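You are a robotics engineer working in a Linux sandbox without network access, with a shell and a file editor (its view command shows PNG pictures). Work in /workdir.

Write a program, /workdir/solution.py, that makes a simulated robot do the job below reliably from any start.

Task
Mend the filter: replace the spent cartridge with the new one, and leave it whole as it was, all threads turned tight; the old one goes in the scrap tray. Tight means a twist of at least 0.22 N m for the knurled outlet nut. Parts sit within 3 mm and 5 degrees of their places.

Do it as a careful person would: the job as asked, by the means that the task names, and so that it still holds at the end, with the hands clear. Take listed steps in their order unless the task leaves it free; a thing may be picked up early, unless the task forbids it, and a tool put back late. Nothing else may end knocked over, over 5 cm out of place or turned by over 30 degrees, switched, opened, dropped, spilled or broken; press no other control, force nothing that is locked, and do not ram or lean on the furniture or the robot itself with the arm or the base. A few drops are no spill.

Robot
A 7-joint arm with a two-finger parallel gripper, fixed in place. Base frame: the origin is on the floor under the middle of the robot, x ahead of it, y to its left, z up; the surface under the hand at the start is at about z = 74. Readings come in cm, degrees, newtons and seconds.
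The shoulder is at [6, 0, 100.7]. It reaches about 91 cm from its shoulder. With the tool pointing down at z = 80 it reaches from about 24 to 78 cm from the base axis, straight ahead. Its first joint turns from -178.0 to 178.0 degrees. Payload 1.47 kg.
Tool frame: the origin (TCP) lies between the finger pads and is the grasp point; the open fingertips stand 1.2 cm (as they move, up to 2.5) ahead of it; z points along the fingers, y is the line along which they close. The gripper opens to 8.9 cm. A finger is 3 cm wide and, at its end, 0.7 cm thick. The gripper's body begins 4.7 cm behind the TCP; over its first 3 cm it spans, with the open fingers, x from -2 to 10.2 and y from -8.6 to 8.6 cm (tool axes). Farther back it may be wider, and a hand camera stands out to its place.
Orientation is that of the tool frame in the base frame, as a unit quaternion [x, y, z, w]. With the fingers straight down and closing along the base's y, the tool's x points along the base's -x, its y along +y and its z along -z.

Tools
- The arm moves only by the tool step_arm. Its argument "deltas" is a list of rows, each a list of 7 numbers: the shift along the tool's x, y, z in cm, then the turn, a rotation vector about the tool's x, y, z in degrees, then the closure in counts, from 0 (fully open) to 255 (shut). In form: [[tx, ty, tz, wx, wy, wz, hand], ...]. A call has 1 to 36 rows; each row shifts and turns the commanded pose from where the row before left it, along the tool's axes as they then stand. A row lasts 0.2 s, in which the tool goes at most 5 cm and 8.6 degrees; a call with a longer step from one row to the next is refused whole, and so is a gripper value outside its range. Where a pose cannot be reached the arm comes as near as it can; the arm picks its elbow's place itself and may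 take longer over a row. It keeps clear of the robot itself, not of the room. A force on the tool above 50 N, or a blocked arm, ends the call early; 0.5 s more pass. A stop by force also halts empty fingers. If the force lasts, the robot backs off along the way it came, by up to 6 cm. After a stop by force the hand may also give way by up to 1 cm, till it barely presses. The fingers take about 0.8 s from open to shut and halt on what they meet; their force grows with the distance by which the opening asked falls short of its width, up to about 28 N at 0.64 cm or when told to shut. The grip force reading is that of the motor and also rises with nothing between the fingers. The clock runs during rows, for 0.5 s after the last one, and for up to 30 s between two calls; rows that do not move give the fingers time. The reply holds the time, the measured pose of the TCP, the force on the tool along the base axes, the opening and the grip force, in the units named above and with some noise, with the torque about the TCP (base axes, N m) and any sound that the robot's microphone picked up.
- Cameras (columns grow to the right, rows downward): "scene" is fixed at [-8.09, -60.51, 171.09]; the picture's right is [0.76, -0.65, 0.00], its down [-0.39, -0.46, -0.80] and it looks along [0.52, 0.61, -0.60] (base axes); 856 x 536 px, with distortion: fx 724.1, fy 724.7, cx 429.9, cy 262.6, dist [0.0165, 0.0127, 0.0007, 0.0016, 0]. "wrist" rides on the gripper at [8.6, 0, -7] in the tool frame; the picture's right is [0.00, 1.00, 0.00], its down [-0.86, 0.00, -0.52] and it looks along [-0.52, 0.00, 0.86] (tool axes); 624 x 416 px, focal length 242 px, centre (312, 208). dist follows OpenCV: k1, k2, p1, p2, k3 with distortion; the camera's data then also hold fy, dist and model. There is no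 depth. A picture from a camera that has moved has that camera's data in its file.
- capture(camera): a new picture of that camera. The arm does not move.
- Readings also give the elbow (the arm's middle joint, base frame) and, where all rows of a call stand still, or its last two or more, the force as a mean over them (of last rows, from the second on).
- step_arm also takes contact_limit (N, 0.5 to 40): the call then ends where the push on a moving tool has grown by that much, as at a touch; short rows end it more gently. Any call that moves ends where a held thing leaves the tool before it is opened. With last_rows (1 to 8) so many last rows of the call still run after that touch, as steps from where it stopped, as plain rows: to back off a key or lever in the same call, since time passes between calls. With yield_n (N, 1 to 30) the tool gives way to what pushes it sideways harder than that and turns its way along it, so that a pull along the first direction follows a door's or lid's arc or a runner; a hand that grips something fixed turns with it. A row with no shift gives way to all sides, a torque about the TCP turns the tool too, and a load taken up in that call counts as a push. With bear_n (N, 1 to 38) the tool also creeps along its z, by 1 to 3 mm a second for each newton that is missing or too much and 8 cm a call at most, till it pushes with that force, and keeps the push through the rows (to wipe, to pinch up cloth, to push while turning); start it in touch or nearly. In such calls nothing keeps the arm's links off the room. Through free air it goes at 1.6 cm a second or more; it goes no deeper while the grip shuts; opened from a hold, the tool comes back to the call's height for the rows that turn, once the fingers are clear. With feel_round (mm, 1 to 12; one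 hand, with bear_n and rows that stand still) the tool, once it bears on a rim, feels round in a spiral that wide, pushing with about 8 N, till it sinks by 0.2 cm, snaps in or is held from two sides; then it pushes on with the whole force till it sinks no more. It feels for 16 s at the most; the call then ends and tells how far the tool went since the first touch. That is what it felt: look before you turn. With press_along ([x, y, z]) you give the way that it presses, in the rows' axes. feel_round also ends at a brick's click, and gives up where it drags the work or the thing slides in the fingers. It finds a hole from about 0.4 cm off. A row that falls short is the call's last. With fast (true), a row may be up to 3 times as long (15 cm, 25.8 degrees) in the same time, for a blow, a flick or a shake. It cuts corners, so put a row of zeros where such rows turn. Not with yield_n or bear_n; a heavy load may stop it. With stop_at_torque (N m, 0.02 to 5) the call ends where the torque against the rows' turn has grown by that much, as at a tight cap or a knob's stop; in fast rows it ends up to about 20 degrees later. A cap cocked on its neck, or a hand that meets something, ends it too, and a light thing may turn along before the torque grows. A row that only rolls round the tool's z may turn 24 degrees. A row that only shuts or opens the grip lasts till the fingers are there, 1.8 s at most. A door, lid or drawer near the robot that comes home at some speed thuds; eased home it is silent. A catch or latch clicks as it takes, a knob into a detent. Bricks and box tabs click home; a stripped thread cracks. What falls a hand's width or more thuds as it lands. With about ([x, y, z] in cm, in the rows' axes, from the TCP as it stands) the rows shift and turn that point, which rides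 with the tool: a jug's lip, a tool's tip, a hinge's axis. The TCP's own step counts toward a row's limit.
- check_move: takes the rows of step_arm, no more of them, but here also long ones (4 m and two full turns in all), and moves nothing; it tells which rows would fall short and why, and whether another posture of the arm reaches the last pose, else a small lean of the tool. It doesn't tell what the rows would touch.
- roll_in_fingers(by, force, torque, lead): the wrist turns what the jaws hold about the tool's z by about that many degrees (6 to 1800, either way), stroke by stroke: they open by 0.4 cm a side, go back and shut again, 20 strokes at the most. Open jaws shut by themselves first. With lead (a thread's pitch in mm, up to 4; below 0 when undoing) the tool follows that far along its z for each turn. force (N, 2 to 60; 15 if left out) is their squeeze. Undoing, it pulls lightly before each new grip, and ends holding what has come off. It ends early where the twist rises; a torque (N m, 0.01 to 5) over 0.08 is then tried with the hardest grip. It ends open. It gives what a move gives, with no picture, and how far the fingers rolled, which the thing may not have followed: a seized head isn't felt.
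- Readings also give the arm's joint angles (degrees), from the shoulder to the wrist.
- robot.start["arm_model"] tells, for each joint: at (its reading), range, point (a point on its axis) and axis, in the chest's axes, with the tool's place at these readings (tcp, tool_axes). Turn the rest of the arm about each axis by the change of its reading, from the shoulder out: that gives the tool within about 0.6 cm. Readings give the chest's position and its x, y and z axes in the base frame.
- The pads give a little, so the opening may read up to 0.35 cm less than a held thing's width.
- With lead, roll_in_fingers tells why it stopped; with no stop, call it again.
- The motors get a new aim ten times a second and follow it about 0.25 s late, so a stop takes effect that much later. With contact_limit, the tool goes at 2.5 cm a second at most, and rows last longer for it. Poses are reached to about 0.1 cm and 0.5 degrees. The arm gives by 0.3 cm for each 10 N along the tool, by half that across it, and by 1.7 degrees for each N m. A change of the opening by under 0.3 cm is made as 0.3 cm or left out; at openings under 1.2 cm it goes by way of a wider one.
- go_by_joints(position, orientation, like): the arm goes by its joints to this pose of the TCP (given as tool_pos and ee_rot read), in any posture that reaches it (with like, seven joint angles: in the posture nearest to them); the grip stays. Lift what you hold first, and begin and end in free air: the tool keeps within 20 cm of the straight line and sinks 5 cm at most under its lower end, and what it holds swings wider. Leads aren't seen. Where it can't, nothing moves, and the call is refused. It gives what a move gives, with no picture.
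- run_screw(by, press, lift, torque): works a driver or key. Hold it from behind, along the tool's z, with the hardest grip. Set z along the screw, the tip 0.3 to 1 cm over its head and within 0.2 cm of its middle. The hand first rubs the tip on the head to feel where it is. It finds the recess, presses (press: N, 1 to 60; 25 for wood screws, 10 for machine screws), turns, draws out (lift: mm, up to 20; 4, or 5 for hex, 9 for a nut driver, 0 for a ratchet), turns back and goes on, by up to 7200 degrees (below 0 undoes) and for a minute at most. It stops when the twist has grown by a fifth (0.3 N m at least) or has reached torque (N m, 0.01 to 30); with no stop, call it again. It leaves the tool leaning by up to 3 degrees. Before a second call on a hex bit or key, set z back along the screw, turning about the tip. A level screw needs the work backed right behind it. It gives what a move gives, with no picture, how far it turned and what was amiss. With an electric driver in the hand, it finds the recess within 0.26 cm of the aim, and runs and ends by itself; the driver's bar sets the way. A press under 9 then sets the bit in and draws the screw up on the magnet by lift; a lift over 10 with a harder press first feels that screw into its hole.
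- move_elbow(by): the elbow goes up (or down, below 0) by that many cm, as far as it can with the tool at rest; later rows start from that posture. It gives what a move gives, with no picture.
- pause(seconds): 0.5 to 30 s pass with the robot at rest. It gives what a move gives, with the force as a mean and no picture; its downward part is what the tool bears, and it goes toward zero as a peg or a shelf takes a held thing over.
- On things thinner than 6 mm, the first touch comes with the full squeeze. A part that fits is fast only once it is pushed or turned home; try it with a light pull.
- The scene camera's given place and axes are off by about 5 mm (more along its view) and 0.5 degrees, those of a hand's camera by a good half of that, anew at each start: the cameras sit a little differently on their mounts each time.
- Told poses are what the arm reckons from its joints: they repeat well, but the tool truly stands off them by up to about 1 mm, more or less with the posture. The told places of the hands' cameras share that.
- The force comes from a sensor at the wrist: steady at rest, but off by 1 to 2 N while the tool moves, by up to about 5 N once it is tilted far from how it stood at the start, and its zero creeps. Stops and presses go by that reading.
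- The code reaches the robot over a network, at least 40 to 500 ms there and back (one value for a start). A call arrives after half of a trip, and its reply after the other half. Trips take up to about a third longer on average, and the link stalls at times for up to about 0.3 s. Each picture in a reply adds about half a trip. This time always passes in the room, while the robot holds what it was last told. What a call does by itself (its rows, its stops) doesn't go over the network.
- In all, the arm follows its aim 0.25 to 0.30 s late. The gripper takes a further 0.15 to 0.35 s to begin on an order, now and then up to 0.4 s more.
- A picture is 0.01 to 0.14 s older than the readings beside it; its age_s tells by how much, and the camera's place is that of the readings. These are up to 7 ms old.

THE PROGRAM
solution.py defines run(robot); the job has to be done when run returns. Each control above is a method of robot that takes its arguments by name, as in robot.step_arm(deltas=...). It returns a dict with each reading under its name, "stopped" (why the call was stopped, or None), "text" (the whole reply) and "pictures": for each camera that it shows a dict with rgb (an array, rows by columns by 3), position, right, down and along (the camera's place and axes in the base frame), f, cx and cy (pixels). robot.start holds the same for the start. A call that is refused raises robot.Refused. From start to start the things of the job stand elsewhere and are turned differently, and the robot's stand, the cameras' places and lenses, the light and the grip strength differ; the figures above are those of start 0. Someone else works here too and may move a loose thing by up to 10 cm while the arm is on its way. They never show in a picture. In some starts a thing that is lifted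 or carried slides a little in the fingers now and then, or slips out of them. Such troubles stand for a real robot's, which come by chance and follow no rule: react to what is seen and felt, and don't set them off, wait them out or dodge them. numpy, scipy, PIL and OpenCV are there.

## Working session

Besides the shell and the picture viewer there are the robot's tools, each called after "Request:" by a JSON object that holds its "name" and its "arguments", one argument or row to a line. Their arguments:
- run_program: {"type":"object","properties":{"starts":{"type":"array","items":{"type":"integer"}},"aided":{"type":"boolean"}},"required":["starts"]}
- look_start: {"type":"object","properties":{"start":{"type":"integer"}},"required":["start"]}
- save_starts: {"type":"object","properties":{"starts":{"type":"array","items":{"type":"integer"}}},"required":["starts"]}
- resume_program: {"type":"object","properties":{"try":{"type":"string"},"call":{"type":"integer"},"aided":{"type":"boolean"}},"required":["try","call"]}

Start 0 reads:
t: 0.0
tool_pos: [39.14, -0.34, 115.1]
ee_rot: [0.001, 1.0, 0.001, 0.0]
force: [-0.1, 0.0, 0.0]
moment: [0.0, -0.01, 0.0]
finger_gap: 8.88
finger_force: 0.1
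joint angles: [-78.9, -47.2, 42.8, 108.6, 31.5, 107.1, 143.5]
elbow: [5.89, 19.2, 123.39]
chest position: [0.01, 0.01, 100.72]
chest axes: [[1.0, 0.0004, 0.0], [-0.0004, 1.0, 0.0], [0.0, 0.0, 1.0]]
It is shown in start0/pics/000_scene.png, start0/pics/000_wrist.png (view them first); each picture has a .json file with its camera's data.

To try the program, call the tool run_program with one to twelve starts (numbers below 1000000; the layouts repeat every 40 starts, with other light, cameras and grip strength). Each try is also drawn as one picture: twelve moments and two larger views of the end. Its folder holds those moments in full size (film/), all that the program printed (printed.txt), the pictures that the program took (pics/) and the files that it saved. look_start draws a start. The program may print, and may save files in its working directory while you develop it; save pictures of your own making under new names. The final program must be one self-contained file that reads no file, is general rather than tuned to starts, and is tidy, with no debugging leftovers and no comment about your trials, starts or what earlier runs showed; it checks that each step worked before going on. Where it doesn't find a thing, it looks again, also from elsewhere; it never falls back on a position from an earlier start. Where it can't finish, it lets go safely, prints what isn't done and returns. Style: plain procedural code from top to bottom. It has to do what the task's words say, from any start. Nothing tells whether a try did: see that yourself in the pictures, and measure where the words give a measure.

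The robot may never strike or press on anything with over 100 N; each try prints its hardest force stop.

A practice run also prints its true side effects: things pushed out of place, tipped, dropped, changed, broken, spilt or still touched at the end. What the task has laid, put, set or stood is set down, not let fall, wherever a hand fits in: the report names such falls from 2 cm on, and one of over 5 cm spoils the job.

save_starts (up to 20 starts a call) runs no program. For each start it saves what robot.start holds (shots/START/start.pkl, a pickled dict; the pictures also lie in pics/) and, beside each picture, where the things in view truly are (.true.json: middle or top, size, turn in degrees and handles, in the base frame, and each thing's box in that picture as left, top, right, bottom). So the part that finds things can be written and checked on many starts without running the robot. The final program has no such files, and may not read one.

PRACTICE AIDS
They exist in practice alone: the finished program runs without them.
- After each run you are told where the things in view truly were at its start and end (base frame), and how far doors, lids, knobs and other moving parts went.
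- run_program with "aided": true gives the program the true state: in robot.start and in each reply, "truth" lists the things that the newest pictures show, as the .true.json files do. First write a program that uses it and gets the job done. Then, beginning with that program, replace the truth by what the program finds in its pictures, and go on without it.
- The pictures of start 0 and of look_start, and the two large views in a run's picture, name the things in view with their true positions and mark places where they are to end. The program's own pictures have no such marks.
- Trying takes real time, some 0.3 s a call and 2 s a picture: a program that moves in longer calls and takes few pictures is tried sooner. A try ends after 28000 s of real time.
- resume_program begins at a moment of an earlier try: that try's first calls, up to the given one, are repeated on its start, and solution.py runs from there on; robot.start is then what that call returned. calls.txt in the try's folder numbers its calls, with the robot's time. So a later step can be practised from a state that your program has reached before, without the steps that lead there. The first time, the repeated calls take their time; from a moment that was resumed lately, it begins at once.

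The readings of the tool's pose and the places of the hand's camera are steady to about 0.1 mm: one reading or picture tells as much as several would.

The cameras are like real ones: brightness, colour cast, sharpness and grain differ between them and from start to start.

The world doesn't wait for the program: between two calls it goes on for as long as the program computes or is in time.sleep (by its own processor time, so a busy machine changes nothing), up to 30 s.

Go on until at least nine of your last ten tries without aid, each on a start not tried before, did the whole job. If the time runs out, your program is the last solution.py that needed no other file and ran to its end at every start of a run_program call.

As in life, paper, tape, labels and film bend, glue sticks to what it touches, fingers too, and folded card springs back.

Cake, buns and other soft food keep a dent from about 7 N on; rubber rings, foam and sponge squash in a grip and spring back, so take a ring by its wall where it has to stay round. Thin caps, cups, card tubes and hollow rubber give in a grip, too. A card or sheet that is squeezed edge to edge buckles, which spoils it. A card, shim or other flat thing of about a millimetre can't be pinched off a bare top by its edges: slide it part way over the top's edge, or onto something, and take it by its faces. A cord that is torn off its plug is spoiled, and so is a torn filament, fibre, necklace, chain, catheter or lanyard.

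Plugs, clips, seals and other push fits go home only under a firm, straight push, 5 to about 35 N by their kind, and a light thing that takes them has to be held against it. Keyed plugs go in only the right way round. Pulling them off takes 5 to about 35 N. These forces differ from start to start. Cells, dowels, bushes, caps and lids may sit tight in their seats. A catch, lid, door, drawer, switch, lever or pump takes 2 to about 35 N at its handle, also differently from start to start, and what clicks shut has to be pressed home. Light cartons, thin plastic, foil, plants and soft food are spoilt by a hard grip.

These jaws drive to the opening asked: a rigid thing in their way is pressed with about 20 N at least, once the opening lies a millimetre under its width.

```bash
cd /workdir; ls -laR . | head -50; cat start0/pics/*.json; nproc; free -g; python3 --version
```

```text
.:
total 16
drwxr-xr-x  4 agent agent 4096 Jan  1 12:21 .
drwxr-xr-x 22 root  root  4096 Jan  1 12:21 ..
drwxr-xr-x  2 agent agent 4096 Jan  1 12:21 pics
drwxr-xr-x  3 agent agent 4096 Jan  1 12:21 start0

./pics:
total 8
drwxr-xr-x 2 agent agent 4096 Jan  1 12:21 .
drwxr-xr-x 4 agent agent 4096 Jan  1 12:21 ..

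./start0:
total 12
drwxr-xr-x 3 agent agent 4096 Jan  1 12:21 .
drwxr-xr-x 4 agent agent 4096 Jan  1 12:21 ..
drwxr-xr-x 2 agent agent 4096 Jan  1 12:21 pics

./start0/pics:
total 1048
drwxr-xr-x 2 agent agent   4096 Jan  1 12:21 .
drwxr-xr-x 3 agent agent   4096 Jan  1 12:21 ..
-rw-r--r-- 1 agent agent    274 Jan  1  1970 000_scene.json
-rw-r--r-- 1 agent agent 677955 Jan  1  1970 000_scene.png
-rw-r--r-- 1 agent agent    191 Jan  1  1970 000_wrist.json
-rw-r--r-- 1 agent agent 376245 Jan  1  1970 000_wrist.png
{"position": [-8.09, -60.51, 171.09], "right": [0.7616, -0.6481, 0.0], "down": [-0.3909, -0.4594, -0.7975], "along": [0.5169, 0.6074, -0.6033], "f": 724.1, "cx": 429.9, "cy": 262.6, "fy": 724.7, "dist": [0.0165, 0.0127, 0.0007, 0.0016, 0], "model": "radial", "age_s": 0.095}{"position": [30.56, -0.28, 122.11], "right": [0.0019, 1.0, 0.0023], "down": [0.8552, -0.0028, 0.5183], "along": [0.5183, 0.001, -0.8552], "f": 242.2, "cx": 312.0, "cy": 208.0, "age_s": 0.08}2
               total        used        free      shared  buff/cache   available
Mem:               3           0           3           0           0           3
Swap:              0           0           0
Python 3.13.15
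```

View /workdir/start0/pics/000_scene.png

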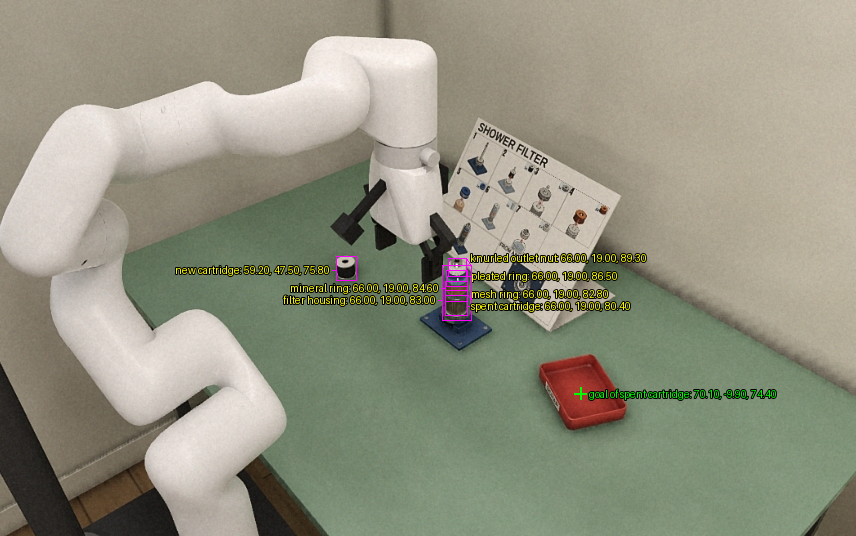

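View /workdir/start0/pics/000_wrist.png

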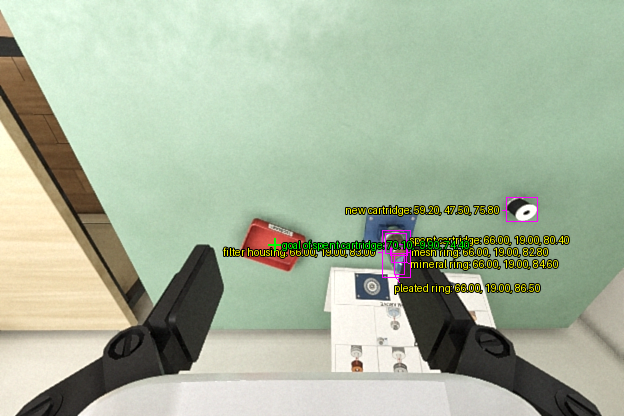

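Request:
{"name": "save_starts", "arguments": {
  "starts": [0,1,2,3,4,5,6,7,8,9,10,11,12,13,14,15,16,17,18,19]
}}

```text
shots/0: start.pkl, pics/000_scene.true.json, pics/000_wrist.true.json
shots/1: start.pkl, pics/000_scene.true.json, pics/000_wrist.true.json
shots/2: start.pkl, pics/000_scene.true.json, pics/000_wrist.true.json
shots/3: start.pkl, pics/000_scene.true.json, pics/000_wrist.true.json
shots/4: start.pkl, pics/000_scene.true.json, pics/000_wrist.true.json
shots/5: start.pkl, pics/000_scene.true.json, pics/000_wrist.true.json
shots/6: start.pkl, pics/000_scene.true.json, pics/000_wrist.true.json
shots/7: start.pkl, pics/000_scene.true.json, pics/000_wrist.true.json
shots/8: start.pkl, pics/000_scene.true.json, pics/000_wrist.true.json
shots/9: start.pkl, pics/000_scene.true.json, pics/000_wrist.true.json
shots/10: start.pkl, pics/000_scene.true.json, pics/000_wrist.true.json
shots/11: start.pkl, pics/000_scene.true.json, pics/000_wrist.true.json
shots/12: start.pkl, pics/000_scene.true.json, pics/000_wrist.true.json
shots/13: start.pkl, pics/000_scene.true.json, pics/000_wrist.true.json
shots/14: start.pkl, pics/000_scene.true.json, pics/000_wrist.true.json
shots/15: start.pkl, pics/000_scene.true.json, pics/000_wrist.true.json
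shots/16: start.pkl, pics/000_scene.true.json, pics/000_wrist.true.json
shots/17: start.pkl, pics/000_scene.true.json, pics/000_wrist.true.json
shots/18: start.pkl, pics/000_scene.true.json, pics/000_wrist.true.json
shots/19: start.pkl, pics/000_scene.true.json, pics/000_wrist.true.json
```

Request:
{"name": "look_start", "arguments": {
  "start": 1
}}

```text
t: 0.0
tool_pos: [29.72, 11.89, 118.03]
ee_rot: [-0.001, 1.0, 0.0, 0.0]
force: [0.0, 0.2, 0.1]
moment: [-0.03, 0.0, 0.0]
finger_gap: 8.88
finger_force: 0.0
joint angles: [60.9, -38.9, -18.5, 112.3, -11.9, 104.9, -136.8]
elbow: [0.4, -13.53, 126.6]
chest position: [-0.01, 0.0, 100.72]
chest axes: [[1.0, 0.0004, 0.0], [-0.0004, 1.0, 0.0], [0.0, 0.0, 1.0]]
pictures: runs/002_start1/pics/000_scene.png, runs/002_start1/pics/000_wrist.png
```

Request:
{"name": "save_starts", "arguments": {
  "starts": [20,21,22,23,24,25,26,27,28,29,30,31,32,33,34,35,36,37,38,39]
}}

```text
shots/20: start.pkl, pics/000_scene.true.json, pics/000_wrist.true.json
shots/21: start.pkl, pics/000_scene.true.json, pics/000_wrist.true.json
shots/22: start.pkl, pics/000_scene.true.json, pics/000_wrist.true.json
shots/23: start.pkl, pics/000_scene.true.json, pics/000_wrist.true.json
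shots/24: start.pkl, pics/000_scene.true.json, pics/000_wrist.true.json
shots/25: start.pkl, pics/000_scene.true.json, pics/000_wrist.true.json
shots/26: start.pkl, pics/000_scene.true.json, pics/000_wrist.true.json
shots/27: start.pkl, pics/000_scene.true.json, pics/000_wrist.true.json
shots/28: start.pkl, pics/000_scene.true.json, pics/000_wrist.true.json
shots/29: start.pkl, pics/000_scene.true.json, pics/000_wrist.true.json
shots/30: start.pkl, pics/000_scene.true.json, pics/000_wrist.true.json
shots/31: start.pkl, pics/000_scene.true.json, pics/000_wrist.true.json
shots/32: start.pkl, pics/000_scene.true.json, pics/000_wrist.true.json
shots/33: start.pkl, pics/000_scene.true.json, pics/000_wrist.true.json
shots/34: start.pkl, pics/000_scene.true.json, pics/000_wrist.true.json
shots/35: start.pkl, pics/000_scene.true.json, pics/000_wrist.true.json
shots/36: start.pkl, pics/000_scene.true.json, pics/000_wrist.true.json
shots/37: start.pkl, pics/000_scene.true.json, pics/000_wrist.true.json
shots/38: start.pkl, pics/000_scene.true.json, pics/000_wrist.true.json
shots/39: start.pkl, pics/000_scene.true.json, pics/000_wrist.true.json
```

```bash
cd /workdir; ls -R shots/0 runs; cat shots/0/pics/*.true.json; echo; cat shots/1/pics/000_scene.true.json; python3 -c "
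import pickle
d=pickle.load(open('shots/0/start.pkl','rb'))
for k,v in d.items():
    if k=='pictures':
        for c,p in v.items(): print(c,{a:(b if a!='rgb' else b.shape) for a,b in p.items()})
    else: print(k,repr(v))
"
```

```text
runs:
002_start1

runs/002_start1:
pics

runs/002_start1/pics:
000_scene.json
000_scene.png
000_wrist.json
000_wrist.png

shots/0:
pics
start.pkl

shots/0/pics:
000_scene.json
000_scene.png
000_scene.true.json
000_wrist.json
000_wrist.png
000_wrist.true.json
{"time_s": 0.0, "things": [{"name": "new cartridge", "centre": [59.2, 47.5, 75.8], "size": [4.1, 4.1, 3.6], "yaw": 4.0, "tilt": 0, "foot_top_z": [74.0, 77.6], "box": [336, 256, 356, 280]}, {"name": "mesh ring", "centre": [66.0, 19.0, 82.8], "size": [4.1, 4.1, 1.3], "yaw": -90.0, "tilt": 0, "foot_top_z": [82.2, 83.5], "box": [445, 290, 467, 301]}, {"name": "mineral ring", "centre": [66.0, 19.0, 84.6], "size": [4.1, 4.1, 2.2], "yaw": -90.0, "tilt": 0, "foot_top_z": [83.5, 85.7], "box": [445, 281, 467, 295]}, {"name": "pleated ring", "centre": [66.0, 19.0, 86.5], "size": [4.1, 4.1, 1.7], "yaw": -90.0, "tilt": 0, "foot_top_z": [85.7, 87.4], "box": [446, 270, 467, 286]}, {"name": "filter housing", "centre": [66.0, 19.0, 83.0], "size": [5.5, 5.5, 10.2], "yaw": -90.0, "tilt": 0, "foot_top_z": [77.9, 88.1], "box": [442, 265, 471, 320]}, {"name": "knurled outlet nut", "centre": [66.0, 19.0, 89.3], "size": [3.5, 3.5, 2.3], "yaw": -90.0, "tilt": 0, "foot_top_z": [88.1, 90.4], "box": [448, 258, 466, 276]}, {"name": "spent cartridge", "centre": [66.0, 19.0, 80.4], "size": [4.1, 4.1, 3.6], "yaw": -90.0, "tilt": 0, "foot_top_z": [78.6, 82.2], "box": [445, 295, 467, 315]}, {"name": "scrap tray", "top": [70.1, -9.9, 74.4], "size": [13.4, 10.4], "yaw": -115.0}]}{"time_s": 0.0, "things": [{"name": "new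 cartridge", "centre": [59.2, 47.5, 75.8], "size": [4.1, 4.1, 3.6], "yaw": 4.0, "tilt": 0, "foot_top_z": [74.0, 77.6], "box": [506, 197, 537, 221]}, {"name": "mesh ring", "centre": [66.0, 19.0, 82.8], "size": [4.1, 4.1, 1.3], "yaw": -90.0, "tilt": 0, "foot_top_z": [82.2, 83.5], "box": [390, 244, 407, 255]}, {"name": "mineral ring", "centre": [66.0, 19.0, 84.6], "size": [4.1, 4.1, 2.2], "yaw": -90.0, "tilt": 0, "foot_top_z": [83.5, 85.7], "box": [391, 248, 406, 262]}, {"name": "pleated ring", "centre": [66.0, 19.0, 86.5], "size": [4.1, 4.1, 1.7], "yaw": -90.0, "tilt": 0, "foot_top_z": [85.7, 87.4], "box": [394, 255, 404, 274]}, {"name": "filter housing", "centre": [66.0, 19.0, 83.0], "size": [5.5, 5.5, 10.2], "yaw": -90.0, "tilt": 0, "foot_top_z": [77.9, 88.1], "box": [382, 230, 410, 277]}, {"name": "knurled outlet nut", "centre": [66.0, 19.0, 89.3], "size": [3.5, 3.5, 2.3], "yaw": -90.0, "tilt": 0, "foot_top_z": [88.1, 90.4]}, {"name": "spent cartridge", "centre": [66.0, 19.0, 80.4], "size": [4.1, 4.1, 3.6], "yaw": -90.0, "tilt": 0, "foot_top_z": [78.6, 82.2], "box": [385, 233, 406, 253]}, {"name": "scrap tray", "top": [70.1, -9.9, 74.4], "size": [13.4, 10.4], "yaw": -115.0}]}
{"time_s": 0.0, "things": [{"name": "new cartridge", "centre": [63.5, 32.8, 75.8], "size": [4.1, 4.1, 3.6], "yaw": 59.0, "tilt": 0, "foot_top_z": [74.0, 77.6], "box": [303, 335, 333, 370]}, {"name": "mesh ring", "centre": [71.0, 19.0, 82.8], "size": [4.1, 4.1, 1.3], "yaw": -90.0, "tilt": 0, "foot_top_z": [82.2, 83.5], "box": [405, 321, 434, 334]}, {"name": "mineral ring", "centre": [71.0, 19.0, 84.6], "size": [4.1, 4.1, 2.2], "yaw": -90.0, "tilt": 0, "foot_top_z": [83.5, 85.7], "box": [405, 308, 434, 326]}, {"name": "pleated ring", "centre": [71.0, 19.0, 86.5], "size": [4.1, 4.1, 1.7], "yaw": -90.0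, "tilt": 0, "foot_top_z": [85.7, 87.4], "box": [405, 292, 434, 313]}, {"name": "filter housing", "centre": [71.0, 19.0, 83.0], "size": [5.5, 5.5, 10.2], "yaw": -90.0, "tilt": 0, "foot_top_z": [77.9, 88.1], "box": [400, 285, 439, 362]}, {"name": "knurled outlet nut", "centre": [71.0, 19.0, 89.3], "size": [3.5, 3.5, 2.3], "yaw": -90.0, "tilt": 0, "foot_top_z": [88.1, 90.4], "box": [407, 273, 432, 297]}, {"name": "spent cartridge", "centre": [71.0, 19.0, 80.4], "size": [4.1, 4.1, 3.6], "yaw": -90.0, "tilt": 0, "foot_top_z": [78.6, 82.2], "box": [405, 328, 434, 355]}, {"name": "scrap tray", "top": [70.5, -3.3, 74.4], "size": [13.4, 10.4], "yaw": -121.0}]}stopped None
text 't: 0.0\ntool_pos: [39.14, -0.34, 115.1]\nee_rot: [0.001, 1.0, 0.001, 0.0]\nforce: [-0.1, 0.0, 0.0]\nmoment: [0.0, -0.01, 0.0]\nfinger_gap: 8.88\nfinger_force: 0.1\njoint angles: [-78.9, -47.2, 42.8, 108.6, 31.5, 107.1, 143.5]\nelbow: [5.89, 19.2, 123.39]\nchest position: [0.01, 0.01, 100.72]\nchest axes: [[1.0, 0.0004, 0.0], [-0.0004, 1.0, 0.0], [0.0, 0.0, 1.0]]'
t 0.0
tool_pos [39.14, -0.34, 115.1]
ee_rot [0.001, 1.0, 0.001, 0.0]
force [-0.1, 0.0, 0.0]
moment [0.0, -0.01, 0.0]
finger_gap 8.88
finger_force 0.1
joint angles [-78.9, -47.2, 42.8, 108.6, 31.5, 107.1, 143.5]
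elbow [5.89, 19.2, 123.39]
chest position [0.01, 0.01, 100.72]
chest axes [[1.0, 0.0004, 0.0], [-0.0004, 1.0, 0.0], [0.0, 0.0, 1.0]]
scene {'position': array([ -8.09, -60.51, 171.09]), 'right': array([ 0.7616, -0.6481,  0.    ]), 'down': array([-0.3909, -0.4594, -0.7975]), 'along': array([ 0.5169,  0.6074, -0.6033]), 'f': 724.1, 'cx': 429.9, 'cy': 262.6, 'fy': 724.7, 'dist': array([0.0165, 0.0127, 0.0007, 0.0016, 0.    ]), 'model': 'radial', 'age_s': 0.095, 'rgb': (536, 856, 3)}
wrist {'position': array([ 30.56,  -0.28, 122.11]), 'right': array([0.0019, 1.    , 0.0023]), 'down': array([ 0.8552, -0.0028,  0.5183]), 'along': array([ 0.5183,  0.001 , -0.8552]), 'f': 242.2, 'cx': 312.0, 'cy': 208.0, 'age_s': 0.08, 'rgb': (416, 624, 3)}
arm_model {'at': [-78.94, -47.21, 42.82, 108.62, 31.55, 107.1, 143.53], 'range': [[-175.0, 175.0], [-116.0, 118.0], [-175.0, 175.0], [-3.0, 181.0], [-175.0, 175.0], [-95.0, 178.0], [-175.0, 175.0]], 'point': [[6.0, 0.0, 0.0], [6.0, 0.0, 0.0], [1.88, 21.1, 19.9], [5.88, 19.22, 22.73], [33.03, 4.11, 39.09], [33.03, 4.11, 39.09], [39.13, -0.4, 29.38]], 'axis': [[0.0, 0.0, 1.0], [0.9814, 0.1918, 0.0], [-0.1408, 0.7202, 0.6793], [0.6312, 0.5939, -0.4988], [0.7677, -0.5698, 0.2931], [0.5956, 0.8033, 0.0016], [0.0002, 0.0019, -1.0]], 'slides': [False, False, False, False, False, False, False], 'tcp': [39.14, -0.37, 14.4], 'tool_axes': [[-1.0, 0.0015, -0.0002], [0.0015, 1.0, 0.0019], [0.0002, 0.0019, -1.0]]}
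```

View /workdir/runs/002_start1/pics/000_scene.png

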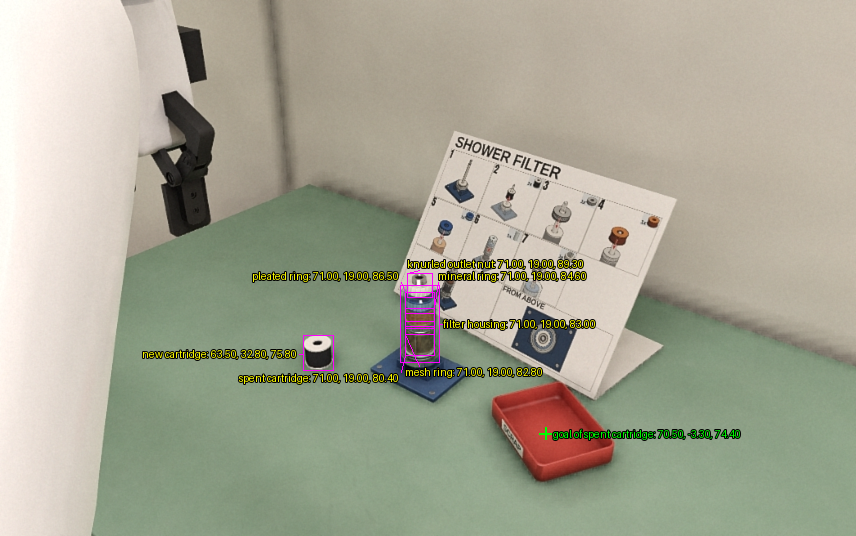

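```bash
cd /workdir; cat > tab.py <<'E'
import json,pickle,numpy as np
for s in range(40):
    th={}
    for c in ('scene','wrist'):
        for t in json.load(open(f'shots/{s}/pics/000_{c}.true.json'))['things']: th.setdefault(t['name'],t)
    d=pickle.load(open(f'shots/{s}/start.pkl','rb'))
    print(s,'tool',d['tool_pos'],d['ee_rot'],'cam',d['pictures']['scene']['position'],d['pictures']['scene']['f'],d['pictures']['scene']['rgb'].shape, d['pictures']['wrist']['f'],d['pictures']['wrist']['rgb'].shape, d['chest position'])
    for n,t in sorted(th.items(),key=lambda a:a[1].get('centre',a[1].get('top'))[2]):
        print('    ',n,t.get('centre',t.get('top')),t['size'],t['yaw'],t.get('foot_top_z'))
E
python3 tab.py > tab.txt; head -150 tab.txt
```

```text
0 tool [39.14, -0.34, 115.1] [0.001, 1.0, 0.001, 0.0] cam [ -8.09 -60.51 171.09] 724.1 (536, 856, 3) 242.2 (416, 624, 3) [0.01, 0.01, 100.72]
     scrap tray [70.1, -9.9, 74.4] [13.4, 10.4] -115.0 None
     new cartridge [59.2, 47.5, 75.8] [4.1, 4.1, 3.6] 4.0 [74.0, 77.6]
     spent cartridge [66.0, 19.0, 80.4] [4.1, 4.1, 3.6] -90.0 [78.6, 82.2]
     mesh ring [66.0, 19.0, 82.8] [4.1, 4.1, 1.3] -90.0 [82.2, 83.5]
     filter housing [66.0, 19.0, 83.0] [5.5, 5.5, 10.2] -90.0 [77.9, 88.1]
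     mineral ring [66.0, 19.0, 84.6] [4.1, 4.1, 2.2] -90.0 [83.5, 85.7]
     pleated ring [66.0, 19.0, 86.5] [4.1, 4.1, 1.7] -90.0 [85.7, 87.4]
     knurled outlet nut [66.0, 19.0, 89.3] [3.5, 3.5, 2.3] -90.0 [88.1, 90.4]
1 tool [29.72, 11.89, 118.03] [-0.001, 1.0, 0.0, 0.0] cam [  3.56 -36.23 139.44] 724.1 (536, 856, 3) 242.2 (416, 624, 3) [-0.01, 0.0, 100.72]
     scrap tray [70.5, -3.3, 74.4] [13.4, 10.4] -121.0 None
     new cartridge [63.5, 32.8, 75.8] [4.1, 4.1, 3.6] 59.0 [74.0, 77.6]
     spent cartridge [71.0, 19.0, 80.4] [4.1, 4.1, 3.6] -90.0 [78.6, 82.2]
     mesh ring [71.0, 19.0, 82.8] [4.1, 4.1, 1.3] -90.0 [82.2, 83.5]
     filter housing [71.0, 19.0, 83.0] [5.5, 5.5, 10.2] -90.0 [77.9, 88.1]
     mineral ring [71.0, 19.0, 84.6] [4.1, 4.1, 2.2] -90.0 [83.5, 85.7]
     pleated ring [71.0, 19.0, 86.5] [4.1, 4.1, 1.7] -90.0 [85.7, 87.4]
     knurled outlet nut [71.0, 19.0, 89.3] [3.5, 3.5, 2.3] -90.0 [88.1, 90.4]
2 tool [36.65, -15.02, 117.78] [0.0, 1.0, 0.0, 0.0] cam [ 27.24  45.06 163.83] 679.4 (536, 856, 3) 242.2 (416, 624, 3) [-0.01, 0.0, 100.71]
     scrap tray [55.7, -16.3, 74.4] [13.4, 10.4] -85.0 None
     new cartridge [57.7, 30.1, 75.8] [4.1, 4.1, 3.6] 140.0 [74.0, 77.6]
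     spent cartridge [66.0, 9.0, 80.4] [4.1, 4.1, 3.6] -90.0 [78.6, 82.2]
     mesh ring [66.0, 9.0, 82.8] [4.1, 4.1, 1.3] -90.0 [82.2, 83.5]
     filter housing [66.0, 9.0, 83.0] [5.5, 5.5, 10.2] -90.0 [77.9, 88.1]
     mineral ring [66.0, 9.0, 84.6] [4.1, 4.1, 2.2] -90.0 [83.5, 85.7]
     pleated ring [66.0, 9.0, 86.5] [4.1, 4.1, 1.7] -90.0 [85.7, 87.4]
     knurled outlet nut [66.0, 9.0, 89.3] [3.5, 3.5, 2.3] -90.0 [88.1, 90.4]
3 tool [46.29, -22.99, 110.66] [0.0, 1.0, 0.0, 0.0] cam [ 18.34  65.68 145.64] 615.2 (536, 856, 3) 242.2 (416, 624, 3) [0.01, 0.0, 100.71]
     scrap tray [69.5, -10.5, 74.4] [13.4, 10.4] -54.0 None
     new cartridge [52.9, 33.8, 75.8] [4.1, 4.1, 3.6] -52.0 [74.0, 77.6]
     spent cartridge [66.0, 14.0, 80.4] [4.1, 4.1, 3.6] -90.0 [78.6, 82.2]
     mesh ring [66.0, 14.0, 82.8] [4.1, 4.1, 1.3] -90.0 [82.2, 83.5]
     filter housing [66.0, 14.0, 83.0] [5.5, 5.5, 10.2] -90.0 [77.9, 88.1]
     mineral ring [66.0, 14.0, 84.6] [4.1, 4.1, 2.2] -90.0 [83.5, 85.7]
     pleated ring [66.0, 14.0, 86.5] [4.1, 4.1, 1.7] -90.0 [85.7, 87.4]
     knurled outlet nut [66.0, 14.0, 89.3] [3.5, 3.5, 2.3] -90.0 [88.1, 90.4]
4 tool [34.26, 38.36, 116.17] [0.0, 1.0, 0.0, 0.0] cam [ 21.   -48.41 147.19] 702.4 (536, 856, 3) 242.2 (416, 624, 3) [0.02, -0.0, 100.7]
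     scrap tray [72.4, -10.0, 74.4] [13.4, 10.4] -103.0 None
     new cartridge [66.4, 45.4, 75.8] [4.1, 4.1, 3.6] -115.0 [74.0, 77.6]
     spent cartridge [66.0, 19.0, 80.4] [4.1, 4.1, 3.6] -90.0 [78.6, 82.2]
     mesh ring [66.0, 19.0, 82.8] [4.1, 4.1, 1.3] -90.0 [82.2, 83.5]
     filter housing [66.0, 19.0, 83.0] [5.5, 5.5, 10.2] -90.0 [77.9, 88.1]
     mineral ring [66.0, 19.0, 84.6] [4.1, 4.1, 2.2] -90.0 [83.5, 85.7]
     pleated ring [66.0, 19.0, 86.5] [4.1, 4.1, 1.7] -90.0 [85.7, 87.4]
     knurled outlet nut [66.0, 19.0, 89.3] [3.5, 3.5, 2.3] -90.0 [88.1, 90.4]
5 tool [39.32, 0.75, 109.57] [0.0, 1.0, 0.0, 0.0] cam [ 42.9  -62.45 137.51] 615.9 (536, 856, 3) 242.2 (416, 624, 3) [-0.01, 0.01, 100.7]
     scrap tray [66.1, -12.8, 74.4] [13.4, 10.4] -113.0 None
     new cartridge [75.7, 32.5, 75.8] [4.1, 4.1, 3.6] -89.0 [74.0, 77.6]
     spent cartridge [71.0, 4.0, 80.4] [4.1, 4.1, 3.6] -90.0 [78.6, 82.2]
     mesh ring [71.0, 4.0, 82.8] [4.1, 4.1, 1.3] -90.0 [82.2, 83.5]
     filter housing [71.0, 4.0, 83.0] [5.5, 5.5, 10.2] -90.0 [77.9, 88.1]
     mineral ring [71.0, 4.0, 84.6] [4.1, 4.1, 2.2] -90.0 [83.5, 85.7]
     pleated ring [71.0, 4.0, 86.5] [4.1, 4.1, 1.7] -90.0 [85.7, 87.4]
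     knurled outlet nut [71.0, 4.0, 89.3] [3.5, 3.5, 2.3] -90.0 [88.1, 90.4]
6 tool [39.15, -2.34, 118.31] [0.0, 1.0, 0.0, 0.001] cam [ 12.53 -67.33 176.35] 724.1 (536, 856, 3) 242.2 (416, 624, 3) [0.01, 0.01, 100.71]
     scrap tray [62.7, -11.4, 74.4] [13.4, 10.4] -99.0 None
     new cartridge [65.0, 33.6, 75.8] [4.1, 4.1, 3.6] -135.0 [74.0, 77.6]
     spent cartridge [66.0, 19.0, 80.4] [4.1, 4.1, 3.6] -90.0 [78.6, 82.2]
     mesh ring [66.0, 19.0, 82.8] [4.1, 4.1, 1.3] -90.0 [82.2, 83.5]
     filter housing [66.0, 19.0, 83.0] [5.5, 5.5, 10.2] -90.0 [77.9, 88.1]
     mineral ring [66.0, 19.0, 84.6] [4.1, 4.1, 2.2] -90.0 [83.5, 85.7]
     pleated ring [66.0, 19.0, 86.5] [4.1, 4.1, 1.7] -90.0 [85.7, 87.4]
     knurled outlet nut [66.0, 19.0, 89.3] [3.5, 3.5, 2.3] -90.0 [88.1, 90.4]
7 tool [38.18, -8.56, 109.09] [0.0, 1.0, 0.0, 0.0] cam [ 18.25  40.31 145.46] 724.1 (536, 856, 3) 242.2 (416, 624, 3) [-0.01, 0.01, 100.71]
     scrap tray [60.7, -21.5, 74.4] [13.4, 10.4] -65.0 None
     new cartridge [68.3, 12.1, 75.8] [4.1, 4.1, 3.6] -18.0 [74.0, 77.6]
     spent cartridge [66.0, -1.0, 80.4] [4.1, 4.1, 3.6] -90.0 [78.6, 82.2]
     mesh ring [66.0, -1.0, 82.8] [4.1, 4.1, 1.3] -90.0 [82.2, 83.5]
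     filter housing [66.0, -1.0, 83.0] [5.5, 5.5, 10.2] -90.0 [77.9, 88.1]
     mineral ring [66.0, -1.0, 84.6] [4.1, 4.1, 2.2] -90.0 [83.5, 85.7]
     pleated ring [66.0, -1.0, 86.5] [4.1, 4.1, 1.7] -90.0 [85.7, 87.4]
     knurled outlet nut [66.0, -1.0, 89.3] [3.5, 3.5, 2.3] -90.0 [88.1, 90.4]
8 tool [39.1, 1.15, 117.87] [0.001, 1.0, 0.0, 0.0] cam [ 27.18 -44.35 168.15] 586.5 (536, 856, 3) 242.2 (416, 624, 3) [0.01, 0.01, 100.72]
     scrap tray [60.6, -31.0, 74.4] [13.4, 10.4] -112.0 None
     new cartridge [73.0, 33.3, 75.8] [4.1, 4.1, 3.6] 43.0 [74.0, 77.6]
     spent cartridge [66.0, -1.0, 80.4] [4.1, 4.1, 3.6] -90.0 [78.6, 82.2]
     mesh ring [66.0, -1.0, 82.8] [4.1, 4.1, 1.3] -90.0 [82.2, 83.5]
     filter housing [66.0, -1.0, 83.0] [5.5, 5.5, 10.2] -90.0 [77.9, 88.1]
     mineral ring [66.0, -1.0, 84.6] [4.1, 4.1, 2.2] -90.0 [83.5, 85.7]
     pleated ring [66.0, -1.0, 86.5] [4.1, 4.1, 1.7] -90.0 [85.7, 87.4]
     knurled outlet nut [66.0, -1.0, 89.3] [3.5, 3.5, 2.3] -90.0 [88.1, 90.4]
9 tool [35.48, 15.06, 110.13] [-0.001, 1.0, 0.0, 0.0] cam [ 19.07  45.86 161.08] 657.1 (536, 856, 3) 242.2 (416, 624, 3) [0.0, -0.01, 100.72]
     scrap tray [58.7, -2.4, 74.4] [13.4, 10.4] -115.0 None
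     new cartridge [57.0, 35.1, 75.8] [4.1, 4.1, 3.6] 107.0 [74.0, 77.6]
     spent cartridge [66.0, 19.0, 80.4] [4.1, 4.1, 3.6] -90.0 [78.6, 82.2]
     mesh ring [66.0, 19.0, 82.8] [4.1, 4.1, 1.3] -90.0 [82.2, 83.5]
     filter housing [66.0, 19.0, 83.0] [5.5, 5.5, 10.2] -90.0 [77.9, 88.1]
     mineral ring [66.0, 19.0, 84.6] [4.1, 4.1, 2.2] -90.0 [83.5, 85.7]
     pleated ring [66.0, 19.0, 86.5] [4.1, 4.1, 1.7] -90.0 [85.7, 87.4]
     knurled outlet nut [66.0, 19.0, 89.3] [3.5, 3.5, 2.3] -90.0 [88.1, 90.4]
10 tool [38.93, -4.0, 117.78] [0.0, 1.0, -0.002, 0.0] cam [ 17.03 -55.46 147.87] 663.7 (536, 856, 3) 242.2 (416, 624, 3) [-0.01, -0.0, 100.71]
     scrap tray [61.2, -16.0, 74.4] [13.4, 10.4] -61.0 None
     new cartridge [53.9, 3.7, 75.8] [4.1, 4.1, 3.6] -141.0 [74.0, 77.6]
     spent cartridge [66.0, 9.0, 80.4] [4.1, 4.1, 3.6] -90.0 [78.6, 82.2]
     mesh ring [66.0, 9.0, 82.8] [4.1, 4.1, 1.3] -90.0 [82.2, 83.5]
     filter housing [66.0, 9.0, 83.0] [5.5, 5.5, 10.2] -90.0 [77.9, 88.1]
     mineral ring [66.0, 9.0, 84.6] [4.1, 4.1, 2.2] -90.0 [83.5, 85.7]
     pleated ring [66.0, 9.0, 86.5] [4.1, 4.1, 1.7] -90.0 [85.7, 87.4]
     knurled outlet nut [66.0, 9.0, 89.3] [3.5, 3.5, 2.3] -90.0 [88.1, 90.4]
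11 tool [38.6, 9.52, 109.37] [0.001, 1.0, 0.001, 0.001] cam [-15.44 -38.66 158.38] 724.1 (536, 856, 3) 242.2 (416, 624, 3) [0.01, 0.02, 100.71]
     scrap tray [46.9, -49.7, 74.4] [13.4, 10.4] -123.0 None
     new cartridge [62.1, -24.1, 75.8] [4.1, 4.1, 3.6] -170.0 [74.0, 77.6]
     spent cartridge [63.6, -36.8, 80.4] [4.1, 4.1, 3.6] -135.0 [78.6, 82.2]
     mesh ring [63.6, -36.8, 82.8] [4.1, 4.1, 1.3] -135.0 [82.2, 83.5]
     filter housing [63.6, -36.8, 83.0] [5.5, 5.5, 10.2] -135.0 [77.9, 88.1]
     mineral ring [63.6, -36.8, 84.6] [4.1, 4.1, 2.2] -135.0 [83.5, 85.7]
     pleated ring [63.6, -36.8, 86.5] [4.1, 4.1, 1.7] -135.0 [85.7, 87.4]
     knurled outlet nut [63.6, -36.8, 89.3] [3.5, 3.5, 2.3] -135.0 [88.1, 90.4]
12 tool [41.41, 9.32, 115.23] [0.0, 1.0, 0.0, 0.0] cam [ 27.57 -45.03 144.08] 616.5 (536, 856, 3) 242.2 (416, 624, 3) [-0.01, -0.0, 100.71]
     scrap tray [59.2, -4.4, 74.4] [13.4, 10.4] -99.0 None
     new cartridge [65.8, 35.1, 75.8] [4.1, 4.1, 3.6] -2.0 [74.0, 77.6]
     spent cartridge [66.0, 19.0, 80.4] [4.1, 4.1, 3.6] -90.0 [78.6, 82.2]
     mesh ring [66.0, 19.0, 82.8] [4.1, 4.1, 1.3] -90.0 [82.2, 83.5]
     filter housing [66.0, 19.0, 83.0] [5.5, 5.5, 10.2] -90.0 [77.9, 88.1]
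     mineral ring [66.0, 19.0, 84.6] [4.1, 4.1, 2.2] -90.0 [83.5, 85.7]
     pleated ring [66.0, 19.0, 86.5] [4.1, 4.1, 1.7] -90.0 [85.7, 87.4]
     knurled outlet nut [66.0, 19.0, 89.3] [3.5, 3.5, 2.3] -90.0 [88.1, 90.4]
13 tool [35.72, 7.72, 116.55] [0.001, 1.0, 0.001, 0.001] cam [ 36.82  73.73 140.98] 724.1 (536, 856, 3) 242.2 (416, 624, 3) [0.0, -0.01, 100.7]
     scrap tray [74.2, -1.0, 74.4] [13.4, 10.4] -88.0 None
     new cartridge [78.1, 24.5, 75.8] [4.1, 4.1, 3.6] -129.0 [74.0, 77.6]
     spent cartridge [71.0, 14.0, 80.4] [4.1, 4.1, 3.6] -90.0 [78.6, 82.2]
     mesh ring [71.0, 14.0, 82.8] [4.1, 4.1, 1.3] -90.0 [82.2, 83.5]
     filter housing [71.0, 14.0, 83.0] [5.5, 5.5, 10.2] -90.0 [77.9, 88.1]
     mineral ring [71.0, 14.0, 84.6] [4.1, 4.1, 2.2] -90.0 [83.5, 85.7]
     pleated ring [71.0, 14.0, 86.5] [4.1, 4.1, 1.7] -90.0 [85.7, 87.4]
     knurled outlet nut [71.0, 14.0, 89.3] [3.5, 3.5, 2.3] -90.0 [88.1, 90.4]
14 tool [29.59, 12.19, 117.51] [0.0, 1.0, -0.001, 0.001] cam [ -1.71 -78.7  156.3 ] 724.1 (536, 856, 3) 242.2 (416, 624, 3) [-0.0, 0.01, 100.7]
     scrap tray [63.4, -15.2, 74.4] [13.4, 10.4] -114.0 None
     new cartridge [76.2, 26.3, 75.8] [4.1, 4.1, 3.6] -7.0 [74.0, 77.6]
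     spent cartridge [71.0, 14.0, 80.4] [4.1, 4.1, 3.6] -90.0 [78.6, 82.2]
     mesh ring [71.0, 14.0, 82.8] [4.1, 4.1, 1.3] -90.0 [82.2, 83.5]
     filter housing [71.0, 14.0, 83.0] [5.5, 5.5, 10.2] -90.0 [77.9, 88.1]
     mineral ring [71.0, 14.0, 84.6] [4.1, 4.1, 2.2] -90.0 [83.5, 85.7]
     pleated ring [71.0, 14.0, 86.5] [4.1, 4.1, 1.7] -90.0 [85.7, 87.4]
     knurled outlet nut [71.0, 14.0, 89.3] [3.5, 3.5, 2.3] -90.0 [88.1, 90.4]
15 tool [35.46, 17.48, 111.75] [0.0, 1.0, 0.0, 0.0] cam [ 10.17 -37.49 150.08] 724.1 (536, 856, 3) 242.2 (416, 624, 3) [-0.01, -0.0, 100.71]
     scrap tray [69.3, -7.5, 74.4] [13.4, 10.4] -115.0 None
     new cartridge [69.0, 41.1, 75.8] [4.1, 4.1, 3.6] 47.0 [74.0, 77.6]
     spent cartridge [71.0, 14.0, 80.4] [4.1, 4.1, 3.6] -90.0 [78.6, 82.2]
     mesh ring [71.0, 14.0, 82.8] [4.1, 4.1, 1.3] -90.0 [82.2, 83.5]
     filter housing [71.0, 14.0, 83.0] [5.5, 5.5, 10.2] -90.0 [77.9, 88.1]
     mineral ring [71.0, 14.0, 84.6] [4.1, 4.1, 2.2] -90.0 [83.5, 85.7]
     pleated ring [71.0, 14.0, 86.5] [4.1, 4.1, 1.7] -90.0 [85.7, 87.4]
     knurled outlet nut [71.0, 14.0, 89.3] [3.5, 3.5, 2.3] -90.0 [88.1, 90.4]
16 tool [42.26, -4.55, 110.56] [-0.001, 1.0, 0.0, 0.0] cam [-22.36 -55.18 158.21] 724.1 (536, 856, 3) 242.2 (416, 624, 3) [-0.02, 0.01, 100.72]
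     scrap tray [69.9, -27.3, 74.4] [13.4, 10.4] -101.0 None
     new cartridge [74.3, 18.3, 75.8] [4.1, 4.1, 3.6] -13.0 [74.0, 77.6]
     spent cartridge [71.0, 4.0, 80.4] [4.1, 4.1, 3.6] -90.0 [78.6, 82.2]
     mesh ring [71.0, 4.0, 82.8] [4.1, 4.1, 1.3] -90.0 [82.2, 83.5]
     filter housing [71.0, 4.0, 83.0] [5.5, 5.5, 10.2] -90.0 [77.9, 88.1]
```

```bash
cd /workdir; python3 -c "
import pickle,cv2,numpy as np
for cam,(w,h) in (('scene',(428,268)),('wrist',(416,277))):
  for k in range(2):
    ims=[]
    for s in range(20*k,20*k+20):
        d=pickle.load(open(f'shots/{s}/start.pkl','rb'))
        im=cv2.resize(d['pictures'][cam]['rgb'][:,:,::-1],(w,h),interpolation=cv2.INTER_AREA)
        cv2.putText(im,str(s),(5,20),0,0.7,(0,0,255),2)
        ims.append(im)
    cv2.imwrite(f'pics/m_{cam}{k}.png',np.vstack([np.hstack(ims[i*4:i*4+4]) for i in range(5)]))
"
```

```text
(no output)
```

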